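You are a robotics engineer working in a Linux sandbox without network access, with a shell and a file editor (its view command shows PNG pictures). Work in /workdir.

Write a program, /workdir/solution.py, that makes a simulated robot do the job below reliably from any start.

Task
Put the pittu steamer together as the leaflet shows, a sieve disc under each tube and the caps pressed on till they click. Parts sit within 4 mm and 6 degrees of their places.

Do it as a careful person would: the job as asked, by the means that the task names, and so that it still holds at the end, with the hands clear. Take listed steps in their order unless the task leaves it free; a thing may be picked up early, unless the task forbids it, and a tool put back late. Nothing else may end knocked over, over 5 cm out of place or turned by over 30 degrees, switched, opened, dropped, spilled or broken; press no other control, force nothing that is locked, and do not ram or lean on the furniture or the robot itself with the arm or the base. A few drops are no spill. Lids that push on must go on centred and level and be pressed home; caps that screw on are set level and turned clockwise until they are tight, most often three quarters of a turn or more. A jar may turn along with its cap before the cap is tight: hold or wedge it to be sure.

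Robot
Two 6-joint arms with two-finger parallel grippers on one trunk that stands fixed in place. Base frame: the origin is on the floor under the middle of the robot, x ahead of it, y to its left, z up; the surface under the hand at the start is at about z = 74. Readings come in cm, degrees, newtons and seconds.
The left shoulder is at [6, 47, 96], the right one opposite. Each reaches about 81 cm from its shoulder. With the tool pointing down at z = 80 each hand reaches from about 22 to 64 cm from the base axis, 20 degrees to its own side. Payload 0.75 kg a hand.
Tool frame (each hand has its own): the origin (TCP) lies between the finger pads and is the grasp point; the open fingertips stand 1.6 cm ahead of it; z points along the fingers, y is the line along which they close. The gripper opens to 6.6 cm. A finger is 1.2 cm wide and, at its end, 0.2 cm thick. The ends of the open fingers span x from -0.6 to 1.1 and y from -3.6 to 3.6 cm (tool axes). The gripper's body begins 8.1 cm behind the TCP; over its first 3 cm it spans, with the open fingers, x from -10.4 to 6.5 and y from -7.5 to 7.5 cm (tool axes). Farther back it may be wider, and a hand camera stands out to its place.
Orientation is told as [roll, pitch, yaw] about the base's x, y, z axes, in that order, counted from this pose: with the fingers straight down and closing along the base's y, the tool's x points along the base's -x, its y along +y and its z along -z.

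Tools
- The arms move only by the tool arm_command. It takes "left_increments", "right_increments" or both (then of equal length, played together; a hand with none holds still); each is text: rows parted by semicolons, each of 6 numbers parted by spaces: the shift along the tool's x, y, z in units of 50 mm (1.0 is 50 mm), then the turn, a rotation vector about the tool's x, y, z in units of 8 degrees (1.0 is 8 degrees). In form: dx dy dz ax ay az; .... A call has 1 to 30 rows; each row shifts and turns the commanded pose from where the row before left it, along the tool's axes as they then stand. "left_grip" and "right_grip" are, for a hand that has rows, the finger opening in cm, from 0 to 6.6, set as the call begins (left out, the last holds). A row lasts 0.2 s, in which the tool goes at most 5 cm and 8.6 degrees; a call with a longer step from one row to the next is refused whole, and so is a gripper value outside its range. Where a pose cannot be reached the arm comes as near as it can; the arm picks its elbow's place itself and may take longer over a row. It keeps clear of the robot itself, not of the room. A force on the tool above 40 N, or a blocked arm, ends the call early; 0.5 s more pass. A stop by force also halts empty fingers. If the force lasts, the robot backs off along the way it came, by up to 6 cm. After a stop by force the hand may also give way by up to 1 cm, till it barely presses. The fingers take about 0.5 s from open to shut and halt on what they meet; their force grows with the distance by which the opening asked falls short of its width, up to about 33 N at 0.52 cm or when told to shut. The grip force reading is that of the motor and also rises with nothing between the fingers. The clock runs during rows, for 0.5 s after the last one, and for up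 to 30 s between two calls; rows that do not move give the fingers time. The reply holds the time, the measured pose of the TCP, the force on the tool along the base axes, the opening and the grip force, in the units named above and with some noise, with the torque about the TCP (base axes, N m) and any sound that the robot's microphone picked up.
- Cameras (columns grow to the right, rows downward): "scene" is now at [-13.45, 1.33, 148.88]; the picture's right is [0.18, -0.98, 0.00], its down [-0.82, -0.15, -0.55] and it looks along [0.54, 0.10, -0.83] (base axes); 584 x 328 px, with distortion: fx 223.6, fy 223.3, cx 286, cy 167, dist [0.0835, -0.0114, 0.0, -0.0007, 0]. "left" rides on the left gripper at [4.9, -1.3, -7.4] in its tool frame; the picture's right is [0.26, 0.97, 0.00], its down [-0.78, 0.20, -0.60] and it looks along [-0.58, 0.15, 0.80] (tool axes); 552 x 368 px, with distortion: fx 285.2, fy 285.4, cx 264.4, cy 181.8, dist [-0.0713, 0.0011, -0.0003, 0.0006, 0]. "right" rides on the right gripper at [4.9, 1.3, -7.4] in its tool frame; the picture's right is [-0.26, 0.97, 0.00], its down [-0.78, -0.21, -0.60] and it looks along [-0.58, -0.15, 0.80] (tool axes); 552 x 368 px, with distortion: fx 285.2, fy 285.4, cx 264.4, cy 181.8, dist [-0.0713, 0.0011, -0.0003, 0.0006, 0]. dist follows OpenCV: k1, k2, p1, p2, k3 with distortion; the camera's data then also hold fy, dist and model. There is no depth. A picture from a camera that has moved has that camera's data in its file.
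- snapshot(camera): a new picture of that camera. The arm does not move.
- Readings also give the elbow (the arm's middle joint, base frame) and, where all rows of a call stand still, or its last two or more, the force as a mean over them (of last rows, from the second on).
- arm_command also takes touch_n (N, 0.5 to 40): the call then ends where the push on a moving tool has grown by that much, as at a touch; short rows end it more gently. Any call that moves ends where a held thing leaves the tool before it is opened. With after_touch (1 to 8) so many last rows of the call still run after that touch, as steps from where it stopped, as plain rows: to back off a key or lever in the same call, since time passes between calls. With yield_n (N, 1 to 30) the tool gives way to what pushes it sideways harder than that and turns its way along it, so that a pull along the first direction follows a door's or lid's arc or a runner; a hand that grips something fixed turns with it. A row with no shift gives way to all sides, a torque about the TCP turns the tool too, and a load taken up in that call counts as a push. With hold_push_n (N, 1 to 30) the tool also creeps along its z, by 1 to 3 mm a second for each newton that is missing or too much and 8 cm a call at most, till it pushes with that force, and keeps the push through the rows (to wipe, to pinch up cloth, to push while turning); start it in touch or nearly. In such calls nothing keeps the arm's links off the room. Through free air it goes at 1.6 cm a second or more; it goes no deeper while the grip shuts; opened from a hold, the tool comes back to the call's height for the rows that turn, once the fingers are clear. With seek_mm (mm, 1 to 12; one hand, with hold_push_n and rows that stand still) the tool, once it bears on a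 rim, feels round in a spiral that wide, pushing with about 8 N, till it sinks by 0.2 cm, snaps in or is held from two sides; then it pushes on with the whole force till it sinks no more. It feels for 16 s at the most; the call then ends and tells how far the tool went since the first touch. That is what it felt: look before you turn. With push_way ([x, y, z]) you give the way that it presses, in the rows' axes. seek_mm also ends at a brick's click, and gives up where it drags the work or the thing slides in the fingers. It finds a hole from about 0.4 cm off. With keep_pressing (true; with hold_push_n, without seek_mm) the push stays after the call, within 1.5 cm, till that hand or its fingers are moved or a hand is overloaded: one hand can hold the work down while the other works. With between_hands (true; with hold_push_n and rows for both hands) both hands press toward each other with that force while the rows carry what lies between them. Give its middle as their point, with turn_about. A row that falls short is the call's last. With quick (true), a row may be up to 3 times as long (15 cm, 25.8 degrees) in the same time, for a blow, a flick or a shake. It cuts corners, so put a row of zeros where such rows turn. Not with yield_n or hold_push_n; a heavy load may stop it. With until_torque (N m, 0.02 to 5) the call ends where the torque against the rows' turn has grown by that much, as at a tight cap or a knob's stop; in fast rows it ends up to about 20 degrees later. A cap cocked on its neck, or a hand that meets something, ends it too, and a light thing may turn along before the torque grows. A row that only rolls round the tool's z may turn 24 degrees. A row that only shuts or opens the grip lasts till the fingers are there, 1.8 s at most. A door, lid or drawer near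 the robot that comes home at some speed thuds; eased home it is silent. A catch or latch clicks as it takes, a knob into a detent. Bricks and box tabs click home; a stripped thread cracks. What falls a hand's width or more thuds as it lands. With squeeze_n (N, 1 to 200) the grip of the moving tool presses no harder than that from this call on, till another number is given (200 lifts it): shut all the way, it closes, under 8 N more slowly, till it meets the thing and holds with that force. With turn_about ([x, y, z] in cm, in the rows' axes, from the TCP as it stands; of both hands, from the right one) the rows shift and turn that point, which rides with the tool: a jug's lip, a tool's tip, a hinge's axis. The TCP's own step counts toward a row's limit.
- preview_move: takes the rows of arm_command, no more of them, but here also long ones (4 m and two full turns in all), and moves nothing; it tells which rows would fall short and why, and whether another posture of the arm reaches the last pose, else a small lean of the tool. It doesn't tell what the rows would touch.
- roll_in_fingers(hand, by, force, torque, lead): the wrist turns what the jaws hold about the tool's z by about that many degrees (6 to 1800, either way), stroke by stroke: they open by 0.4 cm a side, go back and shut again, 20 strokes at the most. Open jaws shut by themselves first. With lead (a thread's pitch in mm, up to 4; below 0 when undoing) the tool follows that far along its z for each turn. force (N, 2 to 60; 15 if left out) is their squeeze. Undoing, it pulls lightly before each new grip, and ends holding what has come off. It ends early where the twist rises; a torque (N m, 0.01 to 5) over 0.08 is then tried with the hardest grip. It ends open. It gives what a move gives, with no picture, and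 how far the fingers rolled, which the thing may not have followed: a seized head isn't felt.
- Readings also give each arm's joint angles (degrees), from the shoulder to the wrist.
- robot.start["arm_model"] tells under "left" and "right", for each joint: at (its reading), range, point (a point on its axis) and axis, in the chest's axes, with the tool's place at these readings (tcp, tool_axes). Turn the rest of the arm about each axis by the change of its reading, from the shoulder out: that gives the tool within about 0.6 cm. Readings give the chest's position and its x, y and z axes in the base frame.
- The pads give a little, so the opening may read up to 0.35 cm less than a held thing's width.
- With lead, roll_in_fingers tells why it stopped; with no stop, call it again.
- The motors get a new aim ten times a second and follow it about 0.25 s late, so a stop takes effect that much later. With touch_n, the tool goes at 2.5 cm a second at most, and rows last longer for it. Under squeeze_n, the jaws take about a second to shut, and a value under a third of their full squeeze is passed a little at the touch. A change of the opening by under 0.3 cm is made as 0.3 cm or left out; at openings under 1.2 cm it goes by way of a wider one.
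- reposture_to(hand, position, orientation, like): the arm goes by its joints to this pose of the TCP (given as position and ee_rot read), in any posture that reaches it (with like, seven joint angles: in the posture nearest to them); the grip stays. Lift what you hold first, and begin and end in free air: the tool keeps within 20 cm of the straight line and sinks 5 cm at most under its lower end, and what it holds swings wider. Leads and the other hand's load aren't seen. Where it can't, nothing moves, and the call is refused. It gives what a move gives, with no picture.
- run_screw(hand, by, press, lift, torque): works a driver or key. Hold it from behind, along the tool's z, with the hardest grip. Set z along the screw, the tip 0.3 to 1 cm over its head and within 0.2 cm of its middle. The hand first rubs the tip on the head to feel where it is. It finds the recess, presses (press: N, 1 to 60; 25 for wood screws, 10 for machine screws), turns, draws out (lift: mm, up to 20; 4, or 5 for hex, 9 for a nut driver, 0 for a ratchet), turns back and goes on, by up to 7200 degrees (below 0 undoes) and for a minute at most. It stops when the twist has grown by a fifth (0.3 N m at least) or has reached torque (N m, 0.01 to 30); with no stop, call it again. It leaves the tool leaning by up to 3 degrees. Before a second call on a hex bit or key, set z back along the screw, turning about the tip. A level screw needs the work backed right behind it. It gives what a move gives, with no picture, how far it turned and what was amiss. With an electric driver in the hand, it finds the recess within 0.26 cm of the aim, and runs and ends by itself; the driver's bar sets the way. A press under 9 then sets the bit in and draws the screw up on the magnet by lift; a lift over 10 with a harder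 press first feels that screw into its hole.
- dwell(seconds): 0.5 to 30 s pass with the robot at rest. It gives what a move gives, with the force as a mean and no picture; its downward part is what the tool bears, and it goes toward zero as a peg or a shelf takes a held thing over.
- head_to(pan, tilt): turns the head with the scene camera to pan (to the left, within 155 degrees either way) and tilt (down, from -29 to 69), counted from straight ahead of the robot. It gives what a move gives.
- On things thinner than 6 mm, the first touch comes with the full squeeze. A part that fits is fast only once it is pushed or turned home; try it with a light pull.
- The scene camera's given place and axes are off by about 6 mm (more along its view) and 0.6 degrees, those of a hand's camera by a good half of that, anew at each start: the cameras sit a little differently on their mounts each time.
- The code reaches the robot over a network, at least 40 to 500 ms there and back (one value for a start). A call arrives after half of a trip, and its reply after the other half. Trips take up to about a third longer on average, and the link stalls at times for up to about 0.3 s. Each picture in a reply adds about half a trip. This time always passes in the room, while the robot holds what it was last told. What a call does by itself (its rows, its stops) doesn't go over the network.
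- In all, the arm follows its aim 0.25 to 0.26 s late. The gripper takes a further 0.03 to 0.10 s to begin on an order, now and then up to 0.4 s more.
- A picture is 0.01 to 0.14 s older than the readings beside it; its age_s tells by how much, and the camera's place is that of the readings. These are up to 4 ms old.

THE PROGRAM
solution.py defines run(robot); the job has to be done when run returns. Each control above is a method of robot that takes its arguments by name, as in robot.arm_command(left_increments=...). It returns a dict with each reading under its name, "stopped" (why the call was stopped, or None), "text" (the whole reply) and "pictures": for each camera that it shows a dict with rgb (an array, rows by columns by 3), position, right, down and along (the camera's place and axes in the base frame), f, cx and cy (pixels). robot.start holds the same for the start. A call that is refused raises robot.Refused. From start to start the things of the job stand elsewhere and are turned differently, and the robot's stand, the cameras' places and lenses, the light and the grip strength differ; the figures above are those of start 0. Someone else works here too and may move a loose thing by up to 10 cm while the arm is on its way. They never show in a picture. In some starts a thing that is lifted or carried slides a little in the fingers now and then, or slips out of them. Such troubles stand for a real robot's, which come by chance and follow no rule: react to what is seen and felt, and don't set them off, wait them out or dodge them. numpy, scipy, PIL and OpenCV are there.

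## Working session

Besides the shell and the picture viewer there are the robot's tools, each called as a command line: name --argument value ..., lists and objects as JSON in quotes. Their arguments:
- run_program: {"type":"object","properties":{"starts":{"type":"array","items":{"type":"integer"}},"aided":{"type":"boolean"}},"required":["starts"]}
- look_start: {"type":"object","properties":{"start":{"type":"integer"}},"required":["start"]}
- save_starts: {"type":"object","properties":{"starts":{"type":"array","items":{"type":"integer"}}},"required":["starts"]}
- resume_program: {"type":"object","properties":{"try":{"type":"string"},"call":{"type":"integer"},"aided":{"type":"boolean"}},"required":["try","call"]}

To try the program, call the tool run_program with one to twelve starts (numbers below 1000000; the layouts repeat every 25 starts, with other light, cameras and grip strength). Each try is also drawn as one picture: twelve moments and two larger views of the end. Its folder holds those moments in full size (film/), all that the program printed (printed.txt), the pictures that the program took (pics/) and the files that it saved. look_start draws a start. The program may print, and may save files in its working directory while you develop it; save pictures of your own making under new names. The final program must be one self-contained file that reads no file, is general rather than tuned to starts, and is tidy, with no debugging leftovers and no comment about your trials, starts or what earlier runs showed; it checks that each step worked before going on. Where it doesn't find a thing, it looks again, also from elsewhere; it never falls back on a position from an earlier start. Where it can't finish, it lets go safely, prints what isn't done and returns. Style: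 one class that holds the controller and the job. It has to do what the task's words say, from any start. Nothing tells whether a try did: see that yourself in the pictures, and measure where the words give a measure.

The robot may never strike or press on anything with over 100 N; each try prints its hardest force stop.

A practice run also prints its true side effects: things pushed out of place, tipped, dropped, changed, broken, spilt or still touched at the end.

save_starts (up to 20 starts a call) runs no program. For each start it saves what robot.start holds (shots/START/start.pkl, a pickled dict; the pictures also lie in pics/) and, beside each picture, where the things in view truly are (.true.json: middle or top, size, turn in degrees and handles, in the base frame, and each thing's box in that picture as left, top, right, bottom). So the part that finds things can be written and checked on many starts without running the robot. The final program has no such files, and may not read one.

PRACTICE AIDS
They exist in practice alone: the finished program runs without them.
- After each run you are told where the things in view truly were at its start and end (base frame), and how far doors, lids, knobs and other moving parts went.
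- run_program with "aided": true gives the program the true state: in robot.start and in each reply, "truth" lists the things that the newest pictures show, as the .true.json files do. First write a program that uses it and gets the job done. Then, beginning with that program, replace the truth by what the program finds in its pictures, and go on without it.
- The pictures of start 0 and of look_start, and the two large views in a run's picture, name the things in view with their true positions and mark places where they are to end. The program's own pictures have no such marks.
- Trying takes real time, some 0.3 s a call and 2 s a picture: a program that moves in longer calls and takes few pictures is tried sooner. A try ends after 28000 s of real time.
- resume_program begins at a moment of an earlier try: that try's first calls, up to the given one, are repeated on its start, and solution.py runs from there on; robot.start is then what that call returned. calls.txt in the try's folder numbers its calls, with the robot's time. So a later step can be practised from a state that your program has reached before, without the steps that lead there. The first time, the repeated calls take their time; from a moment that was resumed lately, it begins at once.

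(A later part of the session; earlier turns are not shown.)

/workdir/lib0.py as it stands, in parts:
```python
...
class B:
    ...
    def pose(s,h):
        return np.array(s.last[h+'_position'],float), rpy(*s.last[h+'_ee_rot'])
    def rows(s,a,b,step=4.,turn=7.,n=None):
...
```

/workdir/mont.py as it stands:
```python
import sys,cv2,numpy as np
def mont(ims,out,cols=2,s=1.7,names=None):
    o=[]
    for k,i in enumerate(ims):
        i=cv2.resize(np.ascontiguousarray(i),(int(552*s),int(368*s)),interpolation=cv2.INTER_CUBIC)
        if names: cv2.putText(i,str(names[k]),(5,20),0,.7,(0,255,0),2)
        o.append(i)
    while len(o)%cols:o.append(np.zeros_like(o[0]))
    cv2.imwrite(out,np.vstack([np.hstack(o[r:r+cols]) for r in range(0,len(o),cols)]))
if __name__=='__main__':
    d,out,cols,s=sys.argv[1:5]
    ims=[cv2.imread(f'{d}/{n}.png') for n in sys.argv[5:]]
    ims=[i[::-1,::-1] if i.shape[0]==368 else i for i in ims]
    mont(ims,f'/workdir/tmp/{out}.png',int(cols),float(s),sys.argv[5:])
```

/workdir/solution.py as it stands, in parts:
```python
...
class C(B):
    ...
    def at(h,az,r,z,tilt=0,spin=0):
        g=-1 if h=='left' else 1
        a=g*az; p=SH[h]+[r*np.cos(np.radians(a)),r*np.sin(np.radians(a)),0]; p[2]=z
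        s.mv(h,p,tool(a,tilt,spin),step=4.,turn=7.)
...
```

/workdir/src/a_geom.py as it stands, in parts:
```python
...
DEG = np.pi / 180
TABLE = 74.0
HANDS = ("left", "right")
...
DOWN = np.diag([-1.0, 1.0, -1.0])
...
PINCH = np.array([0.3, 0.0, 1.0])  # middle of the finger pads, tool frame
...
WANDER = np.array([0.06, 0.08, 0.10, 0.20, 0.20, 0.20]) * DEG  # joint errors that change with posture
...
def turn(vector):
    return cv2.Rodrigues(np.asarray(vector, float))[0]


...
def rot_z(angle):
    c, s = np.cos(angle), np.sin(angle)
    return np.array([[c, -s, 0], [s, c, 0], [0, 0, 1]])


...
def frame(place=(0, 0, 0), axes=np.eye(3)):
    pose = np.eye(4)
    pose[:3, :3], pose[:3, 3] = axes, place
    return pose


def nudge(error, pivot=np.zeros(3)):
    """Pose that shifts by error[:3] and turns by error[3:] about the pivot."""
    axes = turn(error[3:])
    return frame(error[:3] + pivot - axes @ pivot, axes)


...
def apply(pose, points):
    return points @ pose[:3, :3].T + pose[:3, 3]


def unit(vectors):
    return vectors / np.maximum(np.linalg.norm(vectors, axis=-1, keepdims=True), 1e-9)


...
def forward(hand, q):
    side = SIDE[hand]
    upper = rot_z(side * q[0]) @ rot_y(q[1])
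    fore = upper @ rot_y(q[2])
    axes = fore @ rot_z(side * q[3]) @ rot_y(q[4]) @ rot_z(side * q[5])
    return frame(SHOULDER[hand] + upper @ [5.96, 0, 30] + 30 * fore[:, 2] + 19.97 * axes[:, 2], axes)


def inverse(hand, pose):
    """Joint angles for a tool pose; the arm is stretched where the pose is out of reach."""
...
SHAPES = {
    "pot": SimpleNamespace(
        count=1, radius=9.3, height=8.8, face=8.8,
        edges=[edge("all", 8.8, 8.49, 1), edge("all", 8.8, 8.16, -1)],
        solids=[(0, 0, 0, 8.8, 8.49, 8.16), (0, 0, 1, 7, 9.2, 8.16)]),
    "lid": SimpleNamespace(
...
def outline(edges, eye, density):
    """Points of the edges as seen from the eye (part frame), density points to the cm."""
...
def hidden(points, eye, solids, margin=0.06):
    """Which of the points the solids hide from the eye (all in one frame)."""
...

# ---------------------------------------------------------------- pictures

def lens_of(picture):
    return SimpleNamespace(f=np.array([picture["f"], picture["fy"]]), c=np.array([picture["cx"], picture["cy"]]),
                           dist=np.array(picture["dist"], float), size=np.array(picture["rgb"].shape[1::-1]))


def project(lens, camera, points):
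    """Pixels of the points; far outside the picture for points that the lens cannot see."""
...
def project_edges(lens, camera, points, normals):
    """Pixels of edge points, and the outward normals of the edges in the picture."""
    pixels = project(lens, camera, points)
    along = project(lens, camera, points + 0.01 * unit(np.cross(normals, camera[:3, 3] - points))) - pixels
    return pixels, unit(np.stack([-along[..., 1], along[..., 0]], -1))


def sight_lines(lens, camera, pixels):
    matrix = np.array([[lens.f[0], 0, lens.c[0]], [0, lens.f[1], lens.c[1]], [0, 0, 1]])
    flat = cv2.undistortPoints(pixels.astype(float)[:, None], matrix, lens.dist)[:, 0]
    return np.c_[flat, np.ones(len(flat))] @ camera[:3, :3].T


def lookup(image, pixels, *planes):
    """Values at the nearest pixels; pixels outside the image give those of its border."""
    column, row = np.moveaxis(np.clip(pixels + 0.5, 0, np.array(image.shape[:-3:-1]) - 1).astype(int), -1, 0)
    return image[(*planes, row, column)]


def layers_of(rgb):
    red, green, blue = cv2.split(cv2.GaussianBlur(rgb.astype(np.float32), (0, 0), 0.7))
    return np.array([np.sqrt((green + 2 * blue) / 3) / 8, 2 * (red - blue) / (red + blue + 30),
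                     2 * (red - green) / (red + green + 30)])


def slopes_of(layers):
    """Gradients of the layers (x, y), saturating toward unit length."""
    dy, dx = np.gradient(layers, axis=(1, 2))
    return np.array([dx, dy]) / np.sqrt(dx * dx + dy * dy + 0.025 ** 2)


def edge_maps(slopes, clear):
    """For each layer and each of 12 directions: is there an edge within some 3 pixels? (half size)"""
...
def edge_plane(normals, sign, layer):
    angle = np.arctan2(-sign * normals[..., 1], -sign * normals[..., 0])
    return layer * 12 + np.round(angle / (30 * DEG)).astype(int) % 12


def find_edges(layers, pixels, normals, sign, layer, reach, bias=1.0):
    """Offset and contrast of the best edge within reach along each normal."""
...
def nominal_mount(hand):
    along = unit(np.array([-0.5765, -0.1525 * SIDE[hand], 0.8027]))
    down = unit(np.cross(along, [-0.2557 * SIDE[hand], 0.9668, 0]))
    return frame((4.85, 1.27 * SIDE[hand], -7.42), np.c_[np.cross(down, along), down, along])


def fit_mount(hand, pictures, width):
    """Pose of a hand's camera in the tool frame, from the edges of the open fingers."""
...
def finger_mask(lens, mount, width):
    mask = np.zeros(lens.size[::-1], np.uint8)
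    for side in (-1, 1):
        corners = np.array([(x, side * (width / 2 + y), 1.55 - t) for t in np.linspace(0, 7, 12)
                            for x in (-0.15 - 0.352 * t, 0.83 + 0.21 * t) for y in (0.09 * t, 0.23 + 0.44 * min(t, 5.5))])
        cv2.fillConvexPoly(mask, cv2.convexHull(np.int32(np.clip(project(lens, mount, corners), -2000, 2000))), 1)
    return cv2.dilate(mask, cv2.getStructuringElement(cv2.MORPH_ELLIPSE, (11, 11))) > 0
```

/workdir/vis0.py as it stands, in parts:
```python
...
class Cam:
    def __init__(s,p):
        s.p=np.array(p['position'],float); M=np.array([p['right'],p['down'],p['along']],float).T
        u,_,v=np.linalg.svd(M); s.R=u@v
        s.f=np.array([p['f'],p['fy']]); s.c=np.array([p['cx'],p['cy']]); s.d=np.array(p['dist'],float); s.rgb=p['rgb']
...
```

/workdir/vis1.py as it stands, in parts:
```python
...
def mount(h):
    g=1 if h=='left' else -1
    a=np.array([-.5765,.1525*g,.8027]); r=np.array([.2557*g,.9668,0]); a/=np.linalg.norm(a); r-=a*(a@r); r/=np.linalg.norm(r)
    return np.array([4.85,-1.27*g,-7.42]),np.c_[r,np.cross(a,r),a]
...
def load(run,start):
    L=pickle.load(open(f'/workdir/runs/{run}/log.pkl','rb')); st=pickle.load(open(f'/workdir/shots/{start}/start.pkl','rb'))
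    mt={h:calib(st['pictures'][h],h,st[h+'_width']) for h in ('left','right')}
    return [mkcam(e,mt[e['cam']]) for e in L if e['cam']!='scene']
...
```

```bash
cd /workdir; sed -i 's/return pixels, unit(np.stack(\[-along\[..., 1\], along\[..., 0\]\], -1))/return pixels, unit(np.stack([along[..., 1], -along[..., 0]], -1))/' src/a_geom.py
cat > src/b_see.py <<'E'


class SteamerJob:
    """The controller (filter, camera fits, arm moves, planning) and the job itself."""

    # Filter states. An arm: joint offsets 0-5, wandering offsets 6-11, base shift 12-14,
    # sag 15-16, camera mount 17-22. The scene camera and each part: shift and turn.
    FIRST = {"left": 0, "right": 23, "scene": 46}
    ARM_SIGMA = np.r_[[3 * DEG] * 6, WANDER, [0.4] * 3, [0.3 * DEG] * 2, [0.02] * 3, [0.35 * DEG] * 3]

    def __init__(self, robot):
        self.robot, self.reading = robot, robot.start
        self.random = np.random.default_rng(0)
        kinds = [kind for kind, shape in SHAPES.items() for _ in range(shape.count)]
        self.parts = [SimpleNamespace(kind=kind, shape=SHAPES[kind], states=np.arange(6) + 52 + 6 * n, parent=None,
                                      base=None, pivot=np.zeros(3), lost=True, done=False)
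                      for n, kind in enumerate(kinds)]
        self.pot, self.lid, self.valve = self.parts[:3]
        self.x = np.zeros(52 + 6 * len(kinds))
        self.cov = np.diag(np.r_[self.ARM_SIGMA, self.ARM_SIGMA, np.zeros(len(self.x) - 46)] ** 2)
        self.q = {hand: self.read_joints(hand) for hand in HANDS}
        self.lag = {hand: np.zeros(6) for hand in HANDS}
        self.mount = {hand: nominal_mount(hand) for hand in HANDS}
        self.scene_camera = None

    # ------------------------------------------------------------ filter

    def read_joints(self, hand):
        axes = Rotation.from_euler("xyz", self.reading[hand + "_ee_rot"], degrees=True).as_matrix() @ DOWN
        return inverse(hand, frame(self.reading[hand + "_position"], axes))

    def joint_errors(self, hand, q, x):
        own = x[self.FIRST[hand]:]
        return own[:6] + own[6:12] + np.r_[0, own[15] * np.sin(q[1]), own[16] * np.sin(q[1] + q[2]), 0, 0, 0]

    def pose(self, thing, x=None):
        """Estimated true pose of a part, of a hand's tool, or of the base frame (None)."""
        x = self.x if x is None else x
        if thing is None:
            return np.eye(4)
        if thing in HANDS:
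            q = self.q[thing]
            return frame(x[self.FIRST[thing]:][12:15]) @ forward(thing, q + self.joint_errors(thing, q, x))
        return self.pose(thing.parent, x) @ thing.base @ nudge(x[thing.states], thing.pivot)

    def place(self, thing):
        return self.pose(thing)[:3, 3]

    def camera_pose(self, camera, x=None):
        own = (self.x if x is None else x)[self.FIRST[camera]:]
        if camera == "scene":
            return self.scene_camera @ nudge(own[:6])
        return self.pose(camera, x) @ nudge(own[17:23], PINCH) @ self.mount[camera]

    def states_of(self, thing):
        if thing is None:
            return []
        if isinstance(thing, str):
            return list(range(self.FIRST[thing], self.FIRST[thing] + (6 if thing == "scene" else 23)))
        return list(thing.states) + self.states_of(thing.parent)

    def sensitivity(self, pose_of, thing):
        """How a pose moves with each state: shift of the base frame's origin, then turn."""
        back, result = np.linalg.inv(pose_of(thing, self.x)), np.zeros((6, len(self.x)))
        for state in self.states_of(thing):
            x = self.x.copy()
            x[state] += 1e-5
            change = pose_of(thing, x) @ back
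            result[:, state] = np.r_[change[:3, 3], change[2, 1], change[0, 2], change[1, 0]] / 1e-5
        return result

    def forget(self, states, sigma):
        self.x[states] = self.cov[states] = self.cov[:, states] = 0
        self.cov[states, states] = np.square(sigma)

    def attach(self, part, parent, pose, sigma, pivot=0.0):
        """Starts a part's estimate anew; sigma: across, up, tilt and turn (degrees)."""
        part.base = np.linalg.inv(self.pose(parent)) @ pose
        part.parent, part.pivot, part.lost = parent, np.array([0, 0, pivot]), False
        self.forget(part.states, np.repeat(sigma, [2, 1, 2, 1]) * np.repeat([1, DEG], 3))

    def loosen(self, part, sigma):
        self.cov[part.states, part.states] += (np.repeat(sigma, [2, 1, 2, 1]) * np.repeat([1, DEG], 3)) ** 2

    def take_reading(self, reply):
        """Notes where the arms are now; the wandering errors fade as an arm moves."""
        self.reading = reply
        for hand in HANDS:
            q, states = self.read_joints(hand), self.FIRST[hand] + np.arange(6, 12)
            keep = np.exp(-abs(q - self.q[hand]).max() / (40 * DEG))
            self.x[states] *= keep
            self.cov[states] *= keep
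            self.cov[:, states] *= keep
            self.cov[states, states] += WANDER ** 2 * (1 - keep ** 2)
            self.q[hand] = q

    # ------------------------------------------------------------ seeing

    def take_view(self, camera):
        picture = self.robot.snapshot(camera=camera)["pictures"][camera]
        lens, layers = lens_of(picture), layers_of(picture["rgb"])
        clear = np.ones(lens.size[::-1], bool)
        if camera == "scene":
            axes = Rotation.from_matrix(np.c_[picture["right"], picture["down"], picture["along"]]).as_matrix()
            self.scene_camera = frame(picture["position"], axes)
            self.forget(self.states_of("scene"), [0.6, 0.6, 0.9] + [0.6 * DEG] * 3)
        else:
            clear = ~finger_mask(lens, self.mount[camera], self.reading[camera + "_width"])
        clear[:3] = clear[-3:] = clear[:, :3] = clear[:, -3:] = False
        slopes = slopes_of(layers)
        return SimpleNamespace(camera=camera, lens=lens, rgb=picture["rgb"], layers=layers, slopes=slopes,
                               clear=clear, maps=edge_maps(slopes, clear))

    def covered(self, points, eye):
        result = np.zeros(len(points), bool)
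        for part in self.parts:
            if not part.lost:
                back = np.linalg.inv(self.pose(part))
                result |= hidden(apply(back, points), apply(back, eye), part.shape.solids)
        return result

    def expect(self, view, part):
        """The edge points of a part that should show in the view."""
        camera, pose = self.camera_pose(view.camera), self.pose(part)
        eye = apply(np.linalg.inv(pose), camera[:3, 3])
        density = view.lens.f[0] / np.linalg.norm(eye - (0, 0, part.shape.face)) / 3
        points, normals, sign, layer, index = outline(part.shape.edges, eye, density)
        points, normals = apply(pose, points), normals @ pose[:3, :3].T
        pixels, out = project_edges(view.lens, camera, points, normals)
        shown = lookup(view.clear, pixels)
        if shown.any():
            shown[shown] = ~self.covered(points[shown], camera[:3, 3])
        return SimpleNamespace(points=points[shown], pixels=pixels[shown], out=out[shown], sign=sign[shown],
                               layer=layer[shown], index=index[shown], share=shown[sign != 0].mean(),
                               count=np.count_nonzero(sign[shown]))

    def edge_rows(self, view, seen):
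        """How far each edge point moves along its normal with a shift and turn of the part."""
        camera = self.camera_pose(view.camera)
        moved = project(view.lens, camera, seen.points + 1e-3 * np.eye(3)[:, None])
        gain = ((moved - seen.pixels) * seen.out).sum(-1).T / 1e-3
        return np.c_[gain, np.cross(seen.points, gain)]

    def match(self, view, part):
        """Share of the part's expected edges that the picture shows; None if too little is in view."""
        seen = self.expect(view, part)
        if seen.count < 10:
            return None, seen
        slope = np.array([map_coordinates(s, [seen.layer, *seen.pixels.T[::-1]], order=1) for s in view.slopes]).T
        agree = np.clip((-seen.sign * (slope * seen.out).sum(1) - 0.3) / 0.4, 0, 1)
        offset, _ = find_edges(view.layers, seen.pixels, seen.out, seen.sign, seen.layer, 3)
        return (agree * np.clip(2 - abs(offset), 0, 1))[seen.sign != 0].mean(), seen

    def search(self, view, parts, own):
        """Moves the estimate to the best of many guesses, drawn from the spread of the camera's
        pose or (own) from that of one part's pose against the camera."""
        seen = [self.expect(view, part) for part in parts]
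        points, pixels, out, sign, layer = (np.concatenate([getattr(s, name)[s.sign != 0] for s in seen])
                                            for name in ("points", "pixels", "out", "sign", "layer"))
        if len(points) < 10:
            return
        gain = self.sensitivity(self.pose, parts[0]) - self.sensitivity(self.camera_pose, view.camera)
        values, axes = np.linalg.eigh(gain @ self.cov @ gain.T)
        spread = axes * np.sqrt(np.maximum(values, 1e-14))
        some = slice(None, None, 1 + len(points) // 150)
        points, planes = points[some], edge_plane(out, sign, layer)[some]
        camera = self.camera_pose(view.camera)
        moves = spread[:3].T[:, None] + np.cross(spread[3:].T[:, None], points)
        reach = np.abs(project(view.lens, camera, points + moves) - pixels[some]).max(2).mean(1).max()
        if reach < 1.5:
            return
        guesses = self.random.normal(size=(int(np.clip(15 * reach ** 2, 400, 8000)), 6)) * 1.2
        guesses[0] = 0
        for width in 0.45 * 0.7 ** np.arange(7):
            trial = project(view.lens, camera, points + np.tensordot(guesses, moves, 1))
            scores = lookup(view.maps, trial / 2, planes).mean(1) - 0.002 * (guesses ** 2).sum(1)
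            best = guesses[np.argsort(-scores)[:25]]
            guesses = np.vstack([best, np.repeat(best, 24, 0) + self.random.normal(size=(600, 6)) * width])
        return self.cov @ gain.T @ (axes / np.sqrt(np.maximum(values, 1e-14))) @ best[0]

    def fit(self, view, parts, start=None):
        """Iterated Kalman update from the parts' edges, beginning at an offset from the estimate."""
        prior, cov = self.x.copy(), self.cov
        if start is not None:
            self.x = prior + start
        camera_gain = self.sensitivity(self.camera_pose, view.camera)
        gains = [self.sensitivity(self.pose, part) - camera_gain for part in parts]
        for reach in (6, 4, 3, 2, 2):
            info, pull = np.zeros_like(cov), np.zeros_like(prior)
            for part, gain in zip(parts, gains):
                seen = self.expect(view, part)
                if not seen.count:
                    continue
                offset, contrast = find_edges(view.layers, seen.pixels, seen.out, seen.sign, seen.layer, reach)
                weight = (np.clip((contrast - 0.02) / 0.1, 0, 1) * np.where(seen.sign, 1, 0.3)
                          / (1 + (3 * offset / reach) ** 2) / 1.5 ** 2)
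                rows = self.edge_rows(view, seen)
                info += gain.T @ (rows.T * weight @ rows) @ gain
                pull += gain.T @ (rows.T @ (weight * offset))
            cov = np.linalg.solve(np.eye(len(prior)) + self.cov @ info, self.cov)
            self.x = prior + cov @ (pull + info @ (self.x - prior))
        self.cov = (cov + cov.T) / 2

    def candidates(self, view, kind):
        """Likely places on the table for a part of this kind, best first."""
        shape, camera = SHAPES[kind], self.camera_pose(view.camera)
        eye, stride = camera[:3, 3], 2 if view.camera == "scene" else 3
        rays = sight_lines(view.lens, camera, np.argwhere(view.clear[::stride, ::stride])[:, ::-1] * stride)
        rays = rays[rays[:, 2] < -0.3]
        places = eye + rays * ((TABLE + shape.face - eye[2]) / rays[:, 2:]) - (0, 0, shape.face)
        places = places[(places[:, 0] > 15) & (places[:, 0] < 82) & (abs(places[:, 1] - 5) < 62)]
        for part in self.parts:
            if not part.lost and part.parent is None:
                gap = np.hypot(*(places - self.place(part))[:, :2].T)
                places = places[gap > 0.8 * part.shape.radius + 0.5 * shape.radius]
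        if not len(places):
            return []
        sight = eye - places
        typical = np.array([np.median(np.hypot(*sight[:, :2].T)) + shape.radius, 0, sight[0, 2]])
        edges = [e for e in shape.edges if e.sign and not e.at.any()]
        points, normals, sign, layer, _ = outline(edges, typical, 3.0)
        some = np.linspace(0, len(points) - 1, min(40, len(points))).astype(int)
        facing = unit(sight[:, None, :2]) @ (1, 1j)

        def face_eye(vectors):
            flat = facing * (vectors[some, 0] + 1j * vectors[some, 1])
            return np.stack([flat.real, flat.imag, vectors[some, 2] + 0 * flat.real], -1)

        pixels, out = project_edges(view.lens, camera, places[:, None] + face_eye(points), face_eye(normals))
        scores = (lookup(view.maps, pixels / 2, edge_plane(out, sign[some], layer[some])).sum(1)
                  / np.maximum(lookup(view.clear, pixels).sum(1), 0.7 * len(some)))
        found = []
        while len(found) < shape.count + 2 and scores.max() > 0.3:
            found.append(places[scores.argmax()])
            scores[np.hypot(*(places - found[-1])[:, :2].T) < max(shape.radius, 2)] = 0
        return found

    def try_place(self, view, part, place):
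        """Match of a part stood on the table at this place, with the state that goes with it."""
        saved, results = (self.x, self.cov, vars(part).copy()), []
        for heading in np.arange(0, 120, 12) * DEG if part is self.lid else [0]:
            self.x, self.cov = saved[0].copy(), saved[1].copy()
            self.attach(part, None, frame(place, rot_z(heading)), (1.0, 0.03, 0.2, 10 * (part is self.lid)))
            self.fit(view, [part])
            score, seen = self.match(view, part)
            results.append(((score or 0) * (seen.share > 0.5), self.x, self.cov, vars(part).copy()))
        self.x, self.cov = saved[:2]
        vars(part).update(saved[2])
        return max(results, key=lambda result: result[0])

    def discover(self, view, kind):
        """Looks over the table for the lost parts of this kind."""
        lost = [part for part in self.parts if part.kind == kind and part.lost]
        for place in self.candidates(view, kind) if lost else []:
            part = min(lost, key=lambda p: 15 if p.base is None else np.linalg.norm(self.place(p) - place))
            score, *state = self.try_place(view, part, place)
            self.note("try", kind, place, score)
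            if score > 0.6:
                self.x, self.cov = state[:2]
                vars(part).update(state[2])
                lost = [p for p in lost if p is not part]
            if not lost:
                break

    def look(self, camera):
        """Takes a picture and updates all that it shows. Returns the parts that it confirms."""
        view = self.take_view(camera)
        known = [part for part in self.parts if not part.lost]
        prior = self.x.copy(), self.cov.copy()
        resting = [part for part in known if part.parent is None]
        start = self.search(view, resting, False) if resting and camera != "scene" else None
        self.x = prior[0] + (0 if start is None else start)
        shown = [part for part in known if self.expect(view, part).count >= 10]
        while shown:
            self.x, self.cov = prior[0].copy(), prior[1].copy()
            self.fit(view, shown, start)
            matches = [self.match(view, part) for part in shown]
            self.note("fit", [(p.kind, m[0], m[1].share) for p, m in zip(shown, matches)])
            good = [part for part, (score, _) in zip(shown, matches) if (score or 0) > 0.45]
            for part, (score, seen) in zip(shown, matches):
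                part.lost = score is not None and score < 0.3 and seen.share > 0.5
            if len(good) == len(shown):
                break
            shown = good
        else:
            self.x, self.cov = prior
        if shown or camera == "scene":
            for kind in ("pot", "lid") if camera == "scene" else SHAPES:
                self.discover(view, kind)
        self.last_view = view
        return shown

    def note(self, *a):
        pass
E
cat > tmp/g.py <<'E'
import sys,pickle,time;sys.path.insert(0,'/workdir')
exec(open('src/a_geom.py').read()+open('src/b_see.py').read())
from mont import mont
np.set_printoptions(precision=2,suppress=True,linewidth=200)
NAME={'steamer pot':'pot','steamer lid':'lid','valve weight':'valve','sieve disc':'disc','pittu tube':'tube','tube cap':'cap'}
def drawv(j,view,s=2):
    im=cv2.resize(np.ascontiguousarray(view.rgb[...,::-1]),None,fx=s,fy=s,interpolation=cv2.INTER_CUBIC)
    for p in j.parts:
        if p.base is None: continue
        e=j.expect(view,p)
        for u in e.pixels: cv2.circle(im,tuple(np.int32((u+.5)*s)),1,(255,0,255) if p.lost else (0,255,0),-1)
    return im if view.camera=='scene' else im[::-1,::-1]
class F:
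    def snapshot(s,camera): return {'pictures':{camera:s.e['pic']}}
V='-v' in sys.argv
for s in [int(a) for a in sys.argv[1:] if a!='-v']:
    st=pickle.load(open(f'shots/{s}/start.pkl','rb')); L=pickle.load(open(f'runs/009_start{s}/log.pkl','rb'))
    T={}
    for e in L:
        for t in e['snap']['truth']:
            if t['name'] in NAME: T[(NAME[t['name']],round(t['centre'][0]/2),round(t['centre'][1]/2))]=np.array(t['centre'][:2])
    def err(kind,p): 
        d=[p[:2]-v for k,v in T.items() if k[0]==kind]; return min(d,key=np.linalg.norm)
    r=F(); r.start=st; j=SteamerJob(r); tr=[]; fi=[]
    def note(w,*a):
        if w=='try': tr.append((a[0],np.linalg.norm(err(a[0],a[1]))<3,round(a[2],2)))
        if w=='fit': fi.extend(a[0])
        if V: print('   ',w,[(k,round(m or 0,2),round(sh,1)) for k,m,sh in a[0]] if w=='fit' else (a[0],a[1],round(a[2],2)))
    j.note=note
    for h in HANDS: j.mount[h]=fit_mount(h,[st['pictures'][h]]+[e['pic'] for e in L if e['cam']==h][:2],st[h+'_width'])
    ims=[];t0=time.time()
    for e in [L[k] for k in (0,2,1,3,4,5,6,9,8,10,11,12,7)]:
        r.e=e; j.take_reading(e['read']); t=time.time()
        if V: print(e['name'])
        j.look(e['cam']); ims.append(drawv(j,j.last_view))
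    mont(ims[:12],'tmp/v.png',3,1.2)
    print(s,'time %.0f'%(time.time()-t0),' '.join('%s%s'%(p.kind,'LOST' if p.lost else err(p.kind,j.place(p))) for p in j.parts))
    print('   true',[(k,float(x)) for k,g,x in tr if g],'\n   false',sorted([(float(x),k) for k,g,x in tr if not g])[::-1][:8],'\n   lowfit',sorted([(round(float(m or 0),2),k,round(float(sh),1)) for k,m,sh in fi])[:8])
    print('   off',j.x[:6]/DEG,j.x[12:15],j.x[23:29]/DEG,j.x[35:38])
E
python3 tmp/g.py 17 -v
```

```text
sc
    try ('pot', array([42.04, 40.41, 74.  ]), np.float64(0.4))
    try ('pot', array([48.23, 20.58, 74.  ]), np.float64(0.46))
    try ('pot', array([70.56,  0.52, 74.  ]), np.float64(0.29))
    try ('lid', array([48.34, 44.93, 74.  ]), np.float64(0.63))
l1
    fit [('lid', np.float64(0.82), np.float64(0.8))]
    try ('pot', array([47.88, 20.78, 74.  ]), np.float64(0.87))
    try ('valve', array([31.95, 33.18, 74.  ]), np.float64(1.0))
    try ('disc', array([31.45, 13.82, 74.  ]), np.float64(1.0))
    try ('disc', array([63.35,  0.55, 74.  ]), np.float64(0.49))
    try ('disc', array([50.37,  4.82, 74.  ]), np.float64(0.68))
    try ('disc', array([79.63,  5.35, 74.  ]), np.float64(0.65))
    try ('tube', array([40.06,  4.54, 74.  ]), np.float64(0.79))
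    try ('tube', array([52.14, -7.33, 74.  ]), np.float64(0.66))
    try ('tube', array([ 63.19, -14.5 ,  74.  ]), np.float64(0.62))
    try ('cap', array([62.09,  1.56, 74.  ]), np.float64(0.86))
    try ('cap', array([79.05, 28.65, 74.  ]), np.float64(0.37))
    try ('cap', array([75.83, -9.09, 74.  ]), np.float64(0.46))
    try ('cap', array([76.05, -4.95, 74.  ]), np.float64(0.41))
    try ('cap', array([75.18,  5.88, 74.  ]), np.float64(0.37))
l0
    fit [('pot', np.float64(0.84), np.float64(0.4)), ('lid', np.float64(0.78), np.float64(1.0)), ('valve', np.float64(0.99), np.float64(1.0)), ('disc', np.float64(1.0), np.float64(0.8)), ('disc', np.float64(0.29), np.float64(0.9)), ('tube', np.float64(0.58), np.float64(0.1))]
    fit [('pot', np.float64(0.83), np.float64(0.4)), ('lid', np.float64(0.78), np.float64(1.0)), ('valve', np.float64(0.99), np.float64(1.0)), ('disc', np.float64(1.0), np.float64(0.8)), ('tube', np.float64(0.5), np.float64(0.1))]
    try ('disc', array([78.56,  4.06, 74.  ]), np.float64(0.6))
    try ('cap', array([81.35, 13.03, 74.  ]), np.float64(0.24))
    try ('cap', array([77.28, 26.45, 74.  ]), np.float64(0.35))
    try ('cap', array([80.17, 28.11, 74.  ]), np.float64(0.33))
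    try ('cap', array([81.11, 15.85, 74.  ]), np.float64(0.31))
    try ('cap', array([75.92,  6.27, 74.  ]), np.float64(0.36))
l2
    fit [('pot', np.float64(0.94), np.float64(0.7)), ('lid', np.float64(0.94), np.float64(0.1)), ('disc', np.float64(1.0), np.float64(1.0)), ('tube', np.float64(0.69), np.float64(1.0)), ('tube', np.float64(0.55), np.float64(0.7)), ('tube', np.float64(0.52), np.float64(0.3))]
    try ('cap', array([ 44.18, -16.33,  74.  ]), np.float64(0.96))
    try ('cap', array([ 26.94, -13.73,  74.  ]), np.float64(0.4))
    try ('cap', array([ 45.39, -53.71,  74.  ]), np.float64(0.53))
    try ('cap', array([30.47,  0.01, 74.  ]), np.float64(0.35))
    try ('cap', array([ 44.97, -46.02,  74.  ]), np.float64(0.42))
l3
    fit [('pot', np.float64(0.95), np.float64(0.6)), ('lid', np.float64(0.92), np.float64(0.2)), ('disc', np.float64(1.0), np.float64(0.5)), ('disc', np.float64(0.27), np.float64(0.8)), ('disc', np.float64(0.23), np.float64(0.9)), ('tube', np.float64(0.78), np.float64(1.0)), ('tube', np.float64(0.82), np.float64(1.0)), ('tube', np.float64(0.61), np.float64(0.9)), ('cap', np.float64(0.95), np.float64(1.0)), ('cap', np.float64(1.0), np.float64(0.5))]
    fit [('pot', np.float64(0.95), np.float64(0.6)), ('lid', np.float64(0.92), np.float64(0.2)), ('disc', np.float64(1.0), np.float64(0.5)), ('tube', np.float64(0.78), np.float64(1.0)), ('tube', np.float64(0.82), np.float64(1.0)), ('tube', np.float64(0.61), np.float64(0.9)), ('cap', np.float64(0.96), np.float64(1.0)), ('cap', np.float64(1.0), np.float64(0.5))]
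    try ('disc', array([30.91, -0.88, 74.  ]), np.float64(1.0))
    try ('disc', array([ 27.33, -14.34,  74.  ]), np.float64(1.0))
    try ('cap', array([49.8,  5.8, 74. ]), np.float64(1.0))
l4
    fit [('pot', np.float64(0.99), np.float64(0.7)), ('lid', np.float64(0.94), np.float64(0.1)), ('tube', np.float64(0.87), np.float64(1.0)), ('tube', np.float64(0.8), np.float64(0.7)), ('cap', np.float64(1.0), np.float64(1.0)), ('cap', np.float64(1.0), np.float64(1.0))]
l5
    fit [('pot', np.float64(0.92), np.float64(0.4)), ('lid', np.float64(0.78), np.float64(0.1)), ('tube', np.float64(0.72), np.float64(0.1)), ('cap', np.float64(1.0), np.float64(0.2))]
r2
    fit [('pot', np.float64(0.74), np.float64(1.0)), ('lid', np.float64(0.61), np.float64(0.7)), ('valve', np.float64(1.0), np.float64(1.0)), ('disc', np.float64(1.0), np.float64(0.9)), ('disc', np.float64(1.0), np.float64(1.0)), ('disc', np.float64(1.0), np.float64(1.0)), ('tube', np.float64(0.47), np.float64(1.0)), ('cap', np.float64(1.0), np.float64(0.7)), ('cap', np.float64(0.94), np.float64(1.0))]
r1
    fit [('pot', np.float64(0.97), np.float64(0.1)), ('disc', np.float64(1.0), np.float64(0.8)), ('tube', np.float64(0.48), np.float64(1.0)), ('tube', np.float64(0.55), np.float64(1.0)), ('cap', np.float64(1.0), np.float64(1.0)), ('cap', np.float64(0.86), np.float64(1.0))]
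r3
    fit [('pot', np.float64(0.98), np.float64(0.4)), ('disc', np.float64(1.0), np.float64(0.8)), ('disc', np.float64(1.0), np.float64(1.0)), ('tube', np.float64(0.78), np.float64(1.0)), ('tube', np.float64(0.75), np.float64(1.0)), ('cap', np.float64(0.94), np.float64(1.0)), ('cap', np.float64(1.0), np.float64(1.0)), ('cap', np.float64(0.94), np.float64(1.0))]
r4
    fit [('disc', np.float64(1.0), np.float64(0.9)), ('tube', np.float64(0.88), np.float64(0.8)), ('tube', np.float64(0.73), np.float64(1.0)), ('tube', np.float64(0.76), np.float64(1.0)), ('cap', np.float64(1.0), np.float64(1.0)), ('cap', np.float64(1.0), np.float64(1.0))]
r5
    fit [('tube', np.float64(0.16), np.float64(0.1)), ('tube', np.float64(0.57), np.float64(0.5)), ('cap', np.float64(0.98), np.float64(0.8))]
    fit [('tube', np.float64(0.56), np.float64(0.5)), ('cap', np.float64(0.98), np.float64(0.8))]
r0
    fit [('disc', np.float64(1.0), np.float64(0.9)), ('tube', np.float64(0.38), np.float64(0.1)), ('tube', np.float64(0.17), np.float64(0.2))]
    fit [('disc', np.float64(1.0), np.float64(0.9))]
17 time 7 pot[ 0.04 -0.01] lid[0.14 0.08] valve[0.09 0.06] disc[0.04 0.07] disc[-0.04  0.14] disc[-0.08  0.11] tube[0.01 0.07] tube[-0.08  0.09] tube[-0.15  0.07] cap[-0.05  0.01] cap[-0.1   0.03] cap[0.04 0.06]
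   true [('pot', 0.46), ('lid', 0.63), ('pot', 0.87), ('valve', 1.0), ('disc', 1.0), ('tube', 0.79), ('tube', 0.66), ('tube', 0.62), ('cap', 0.86), ('cap', 0.96), ('disc', 1.0), ('disc', 1.0), ('cap', 1.0)] 
   false [(0.68, 'disc'), (0.65, 'disc'), (0.6, 'disc'), (0.53, 'cap'), (0.49, 'disc'), (0.46, 'cap'), (0.42, 'cap'), (0.41, 'cap')] 
   lowfit [(0.16, 'tube', 0.1), (0.17, 'tube', 0.2), (0.23, 'disc', 0.9), (0.27, 'disc', 0.8), (0.29, 'disc', 0.9), (0.38, 'tube', 0.1), (0.47, 'tube', 1.0), (0.48, 'tube', 1.0)]
   off [-0.72  0.21 -0.35  2.56  1.5   0.49] [ 0.47  0.44 -0.07] [-1.4  -0.23  0.61  3.37  2.56  0.9 ] [0.85 0.1  0.11]
```

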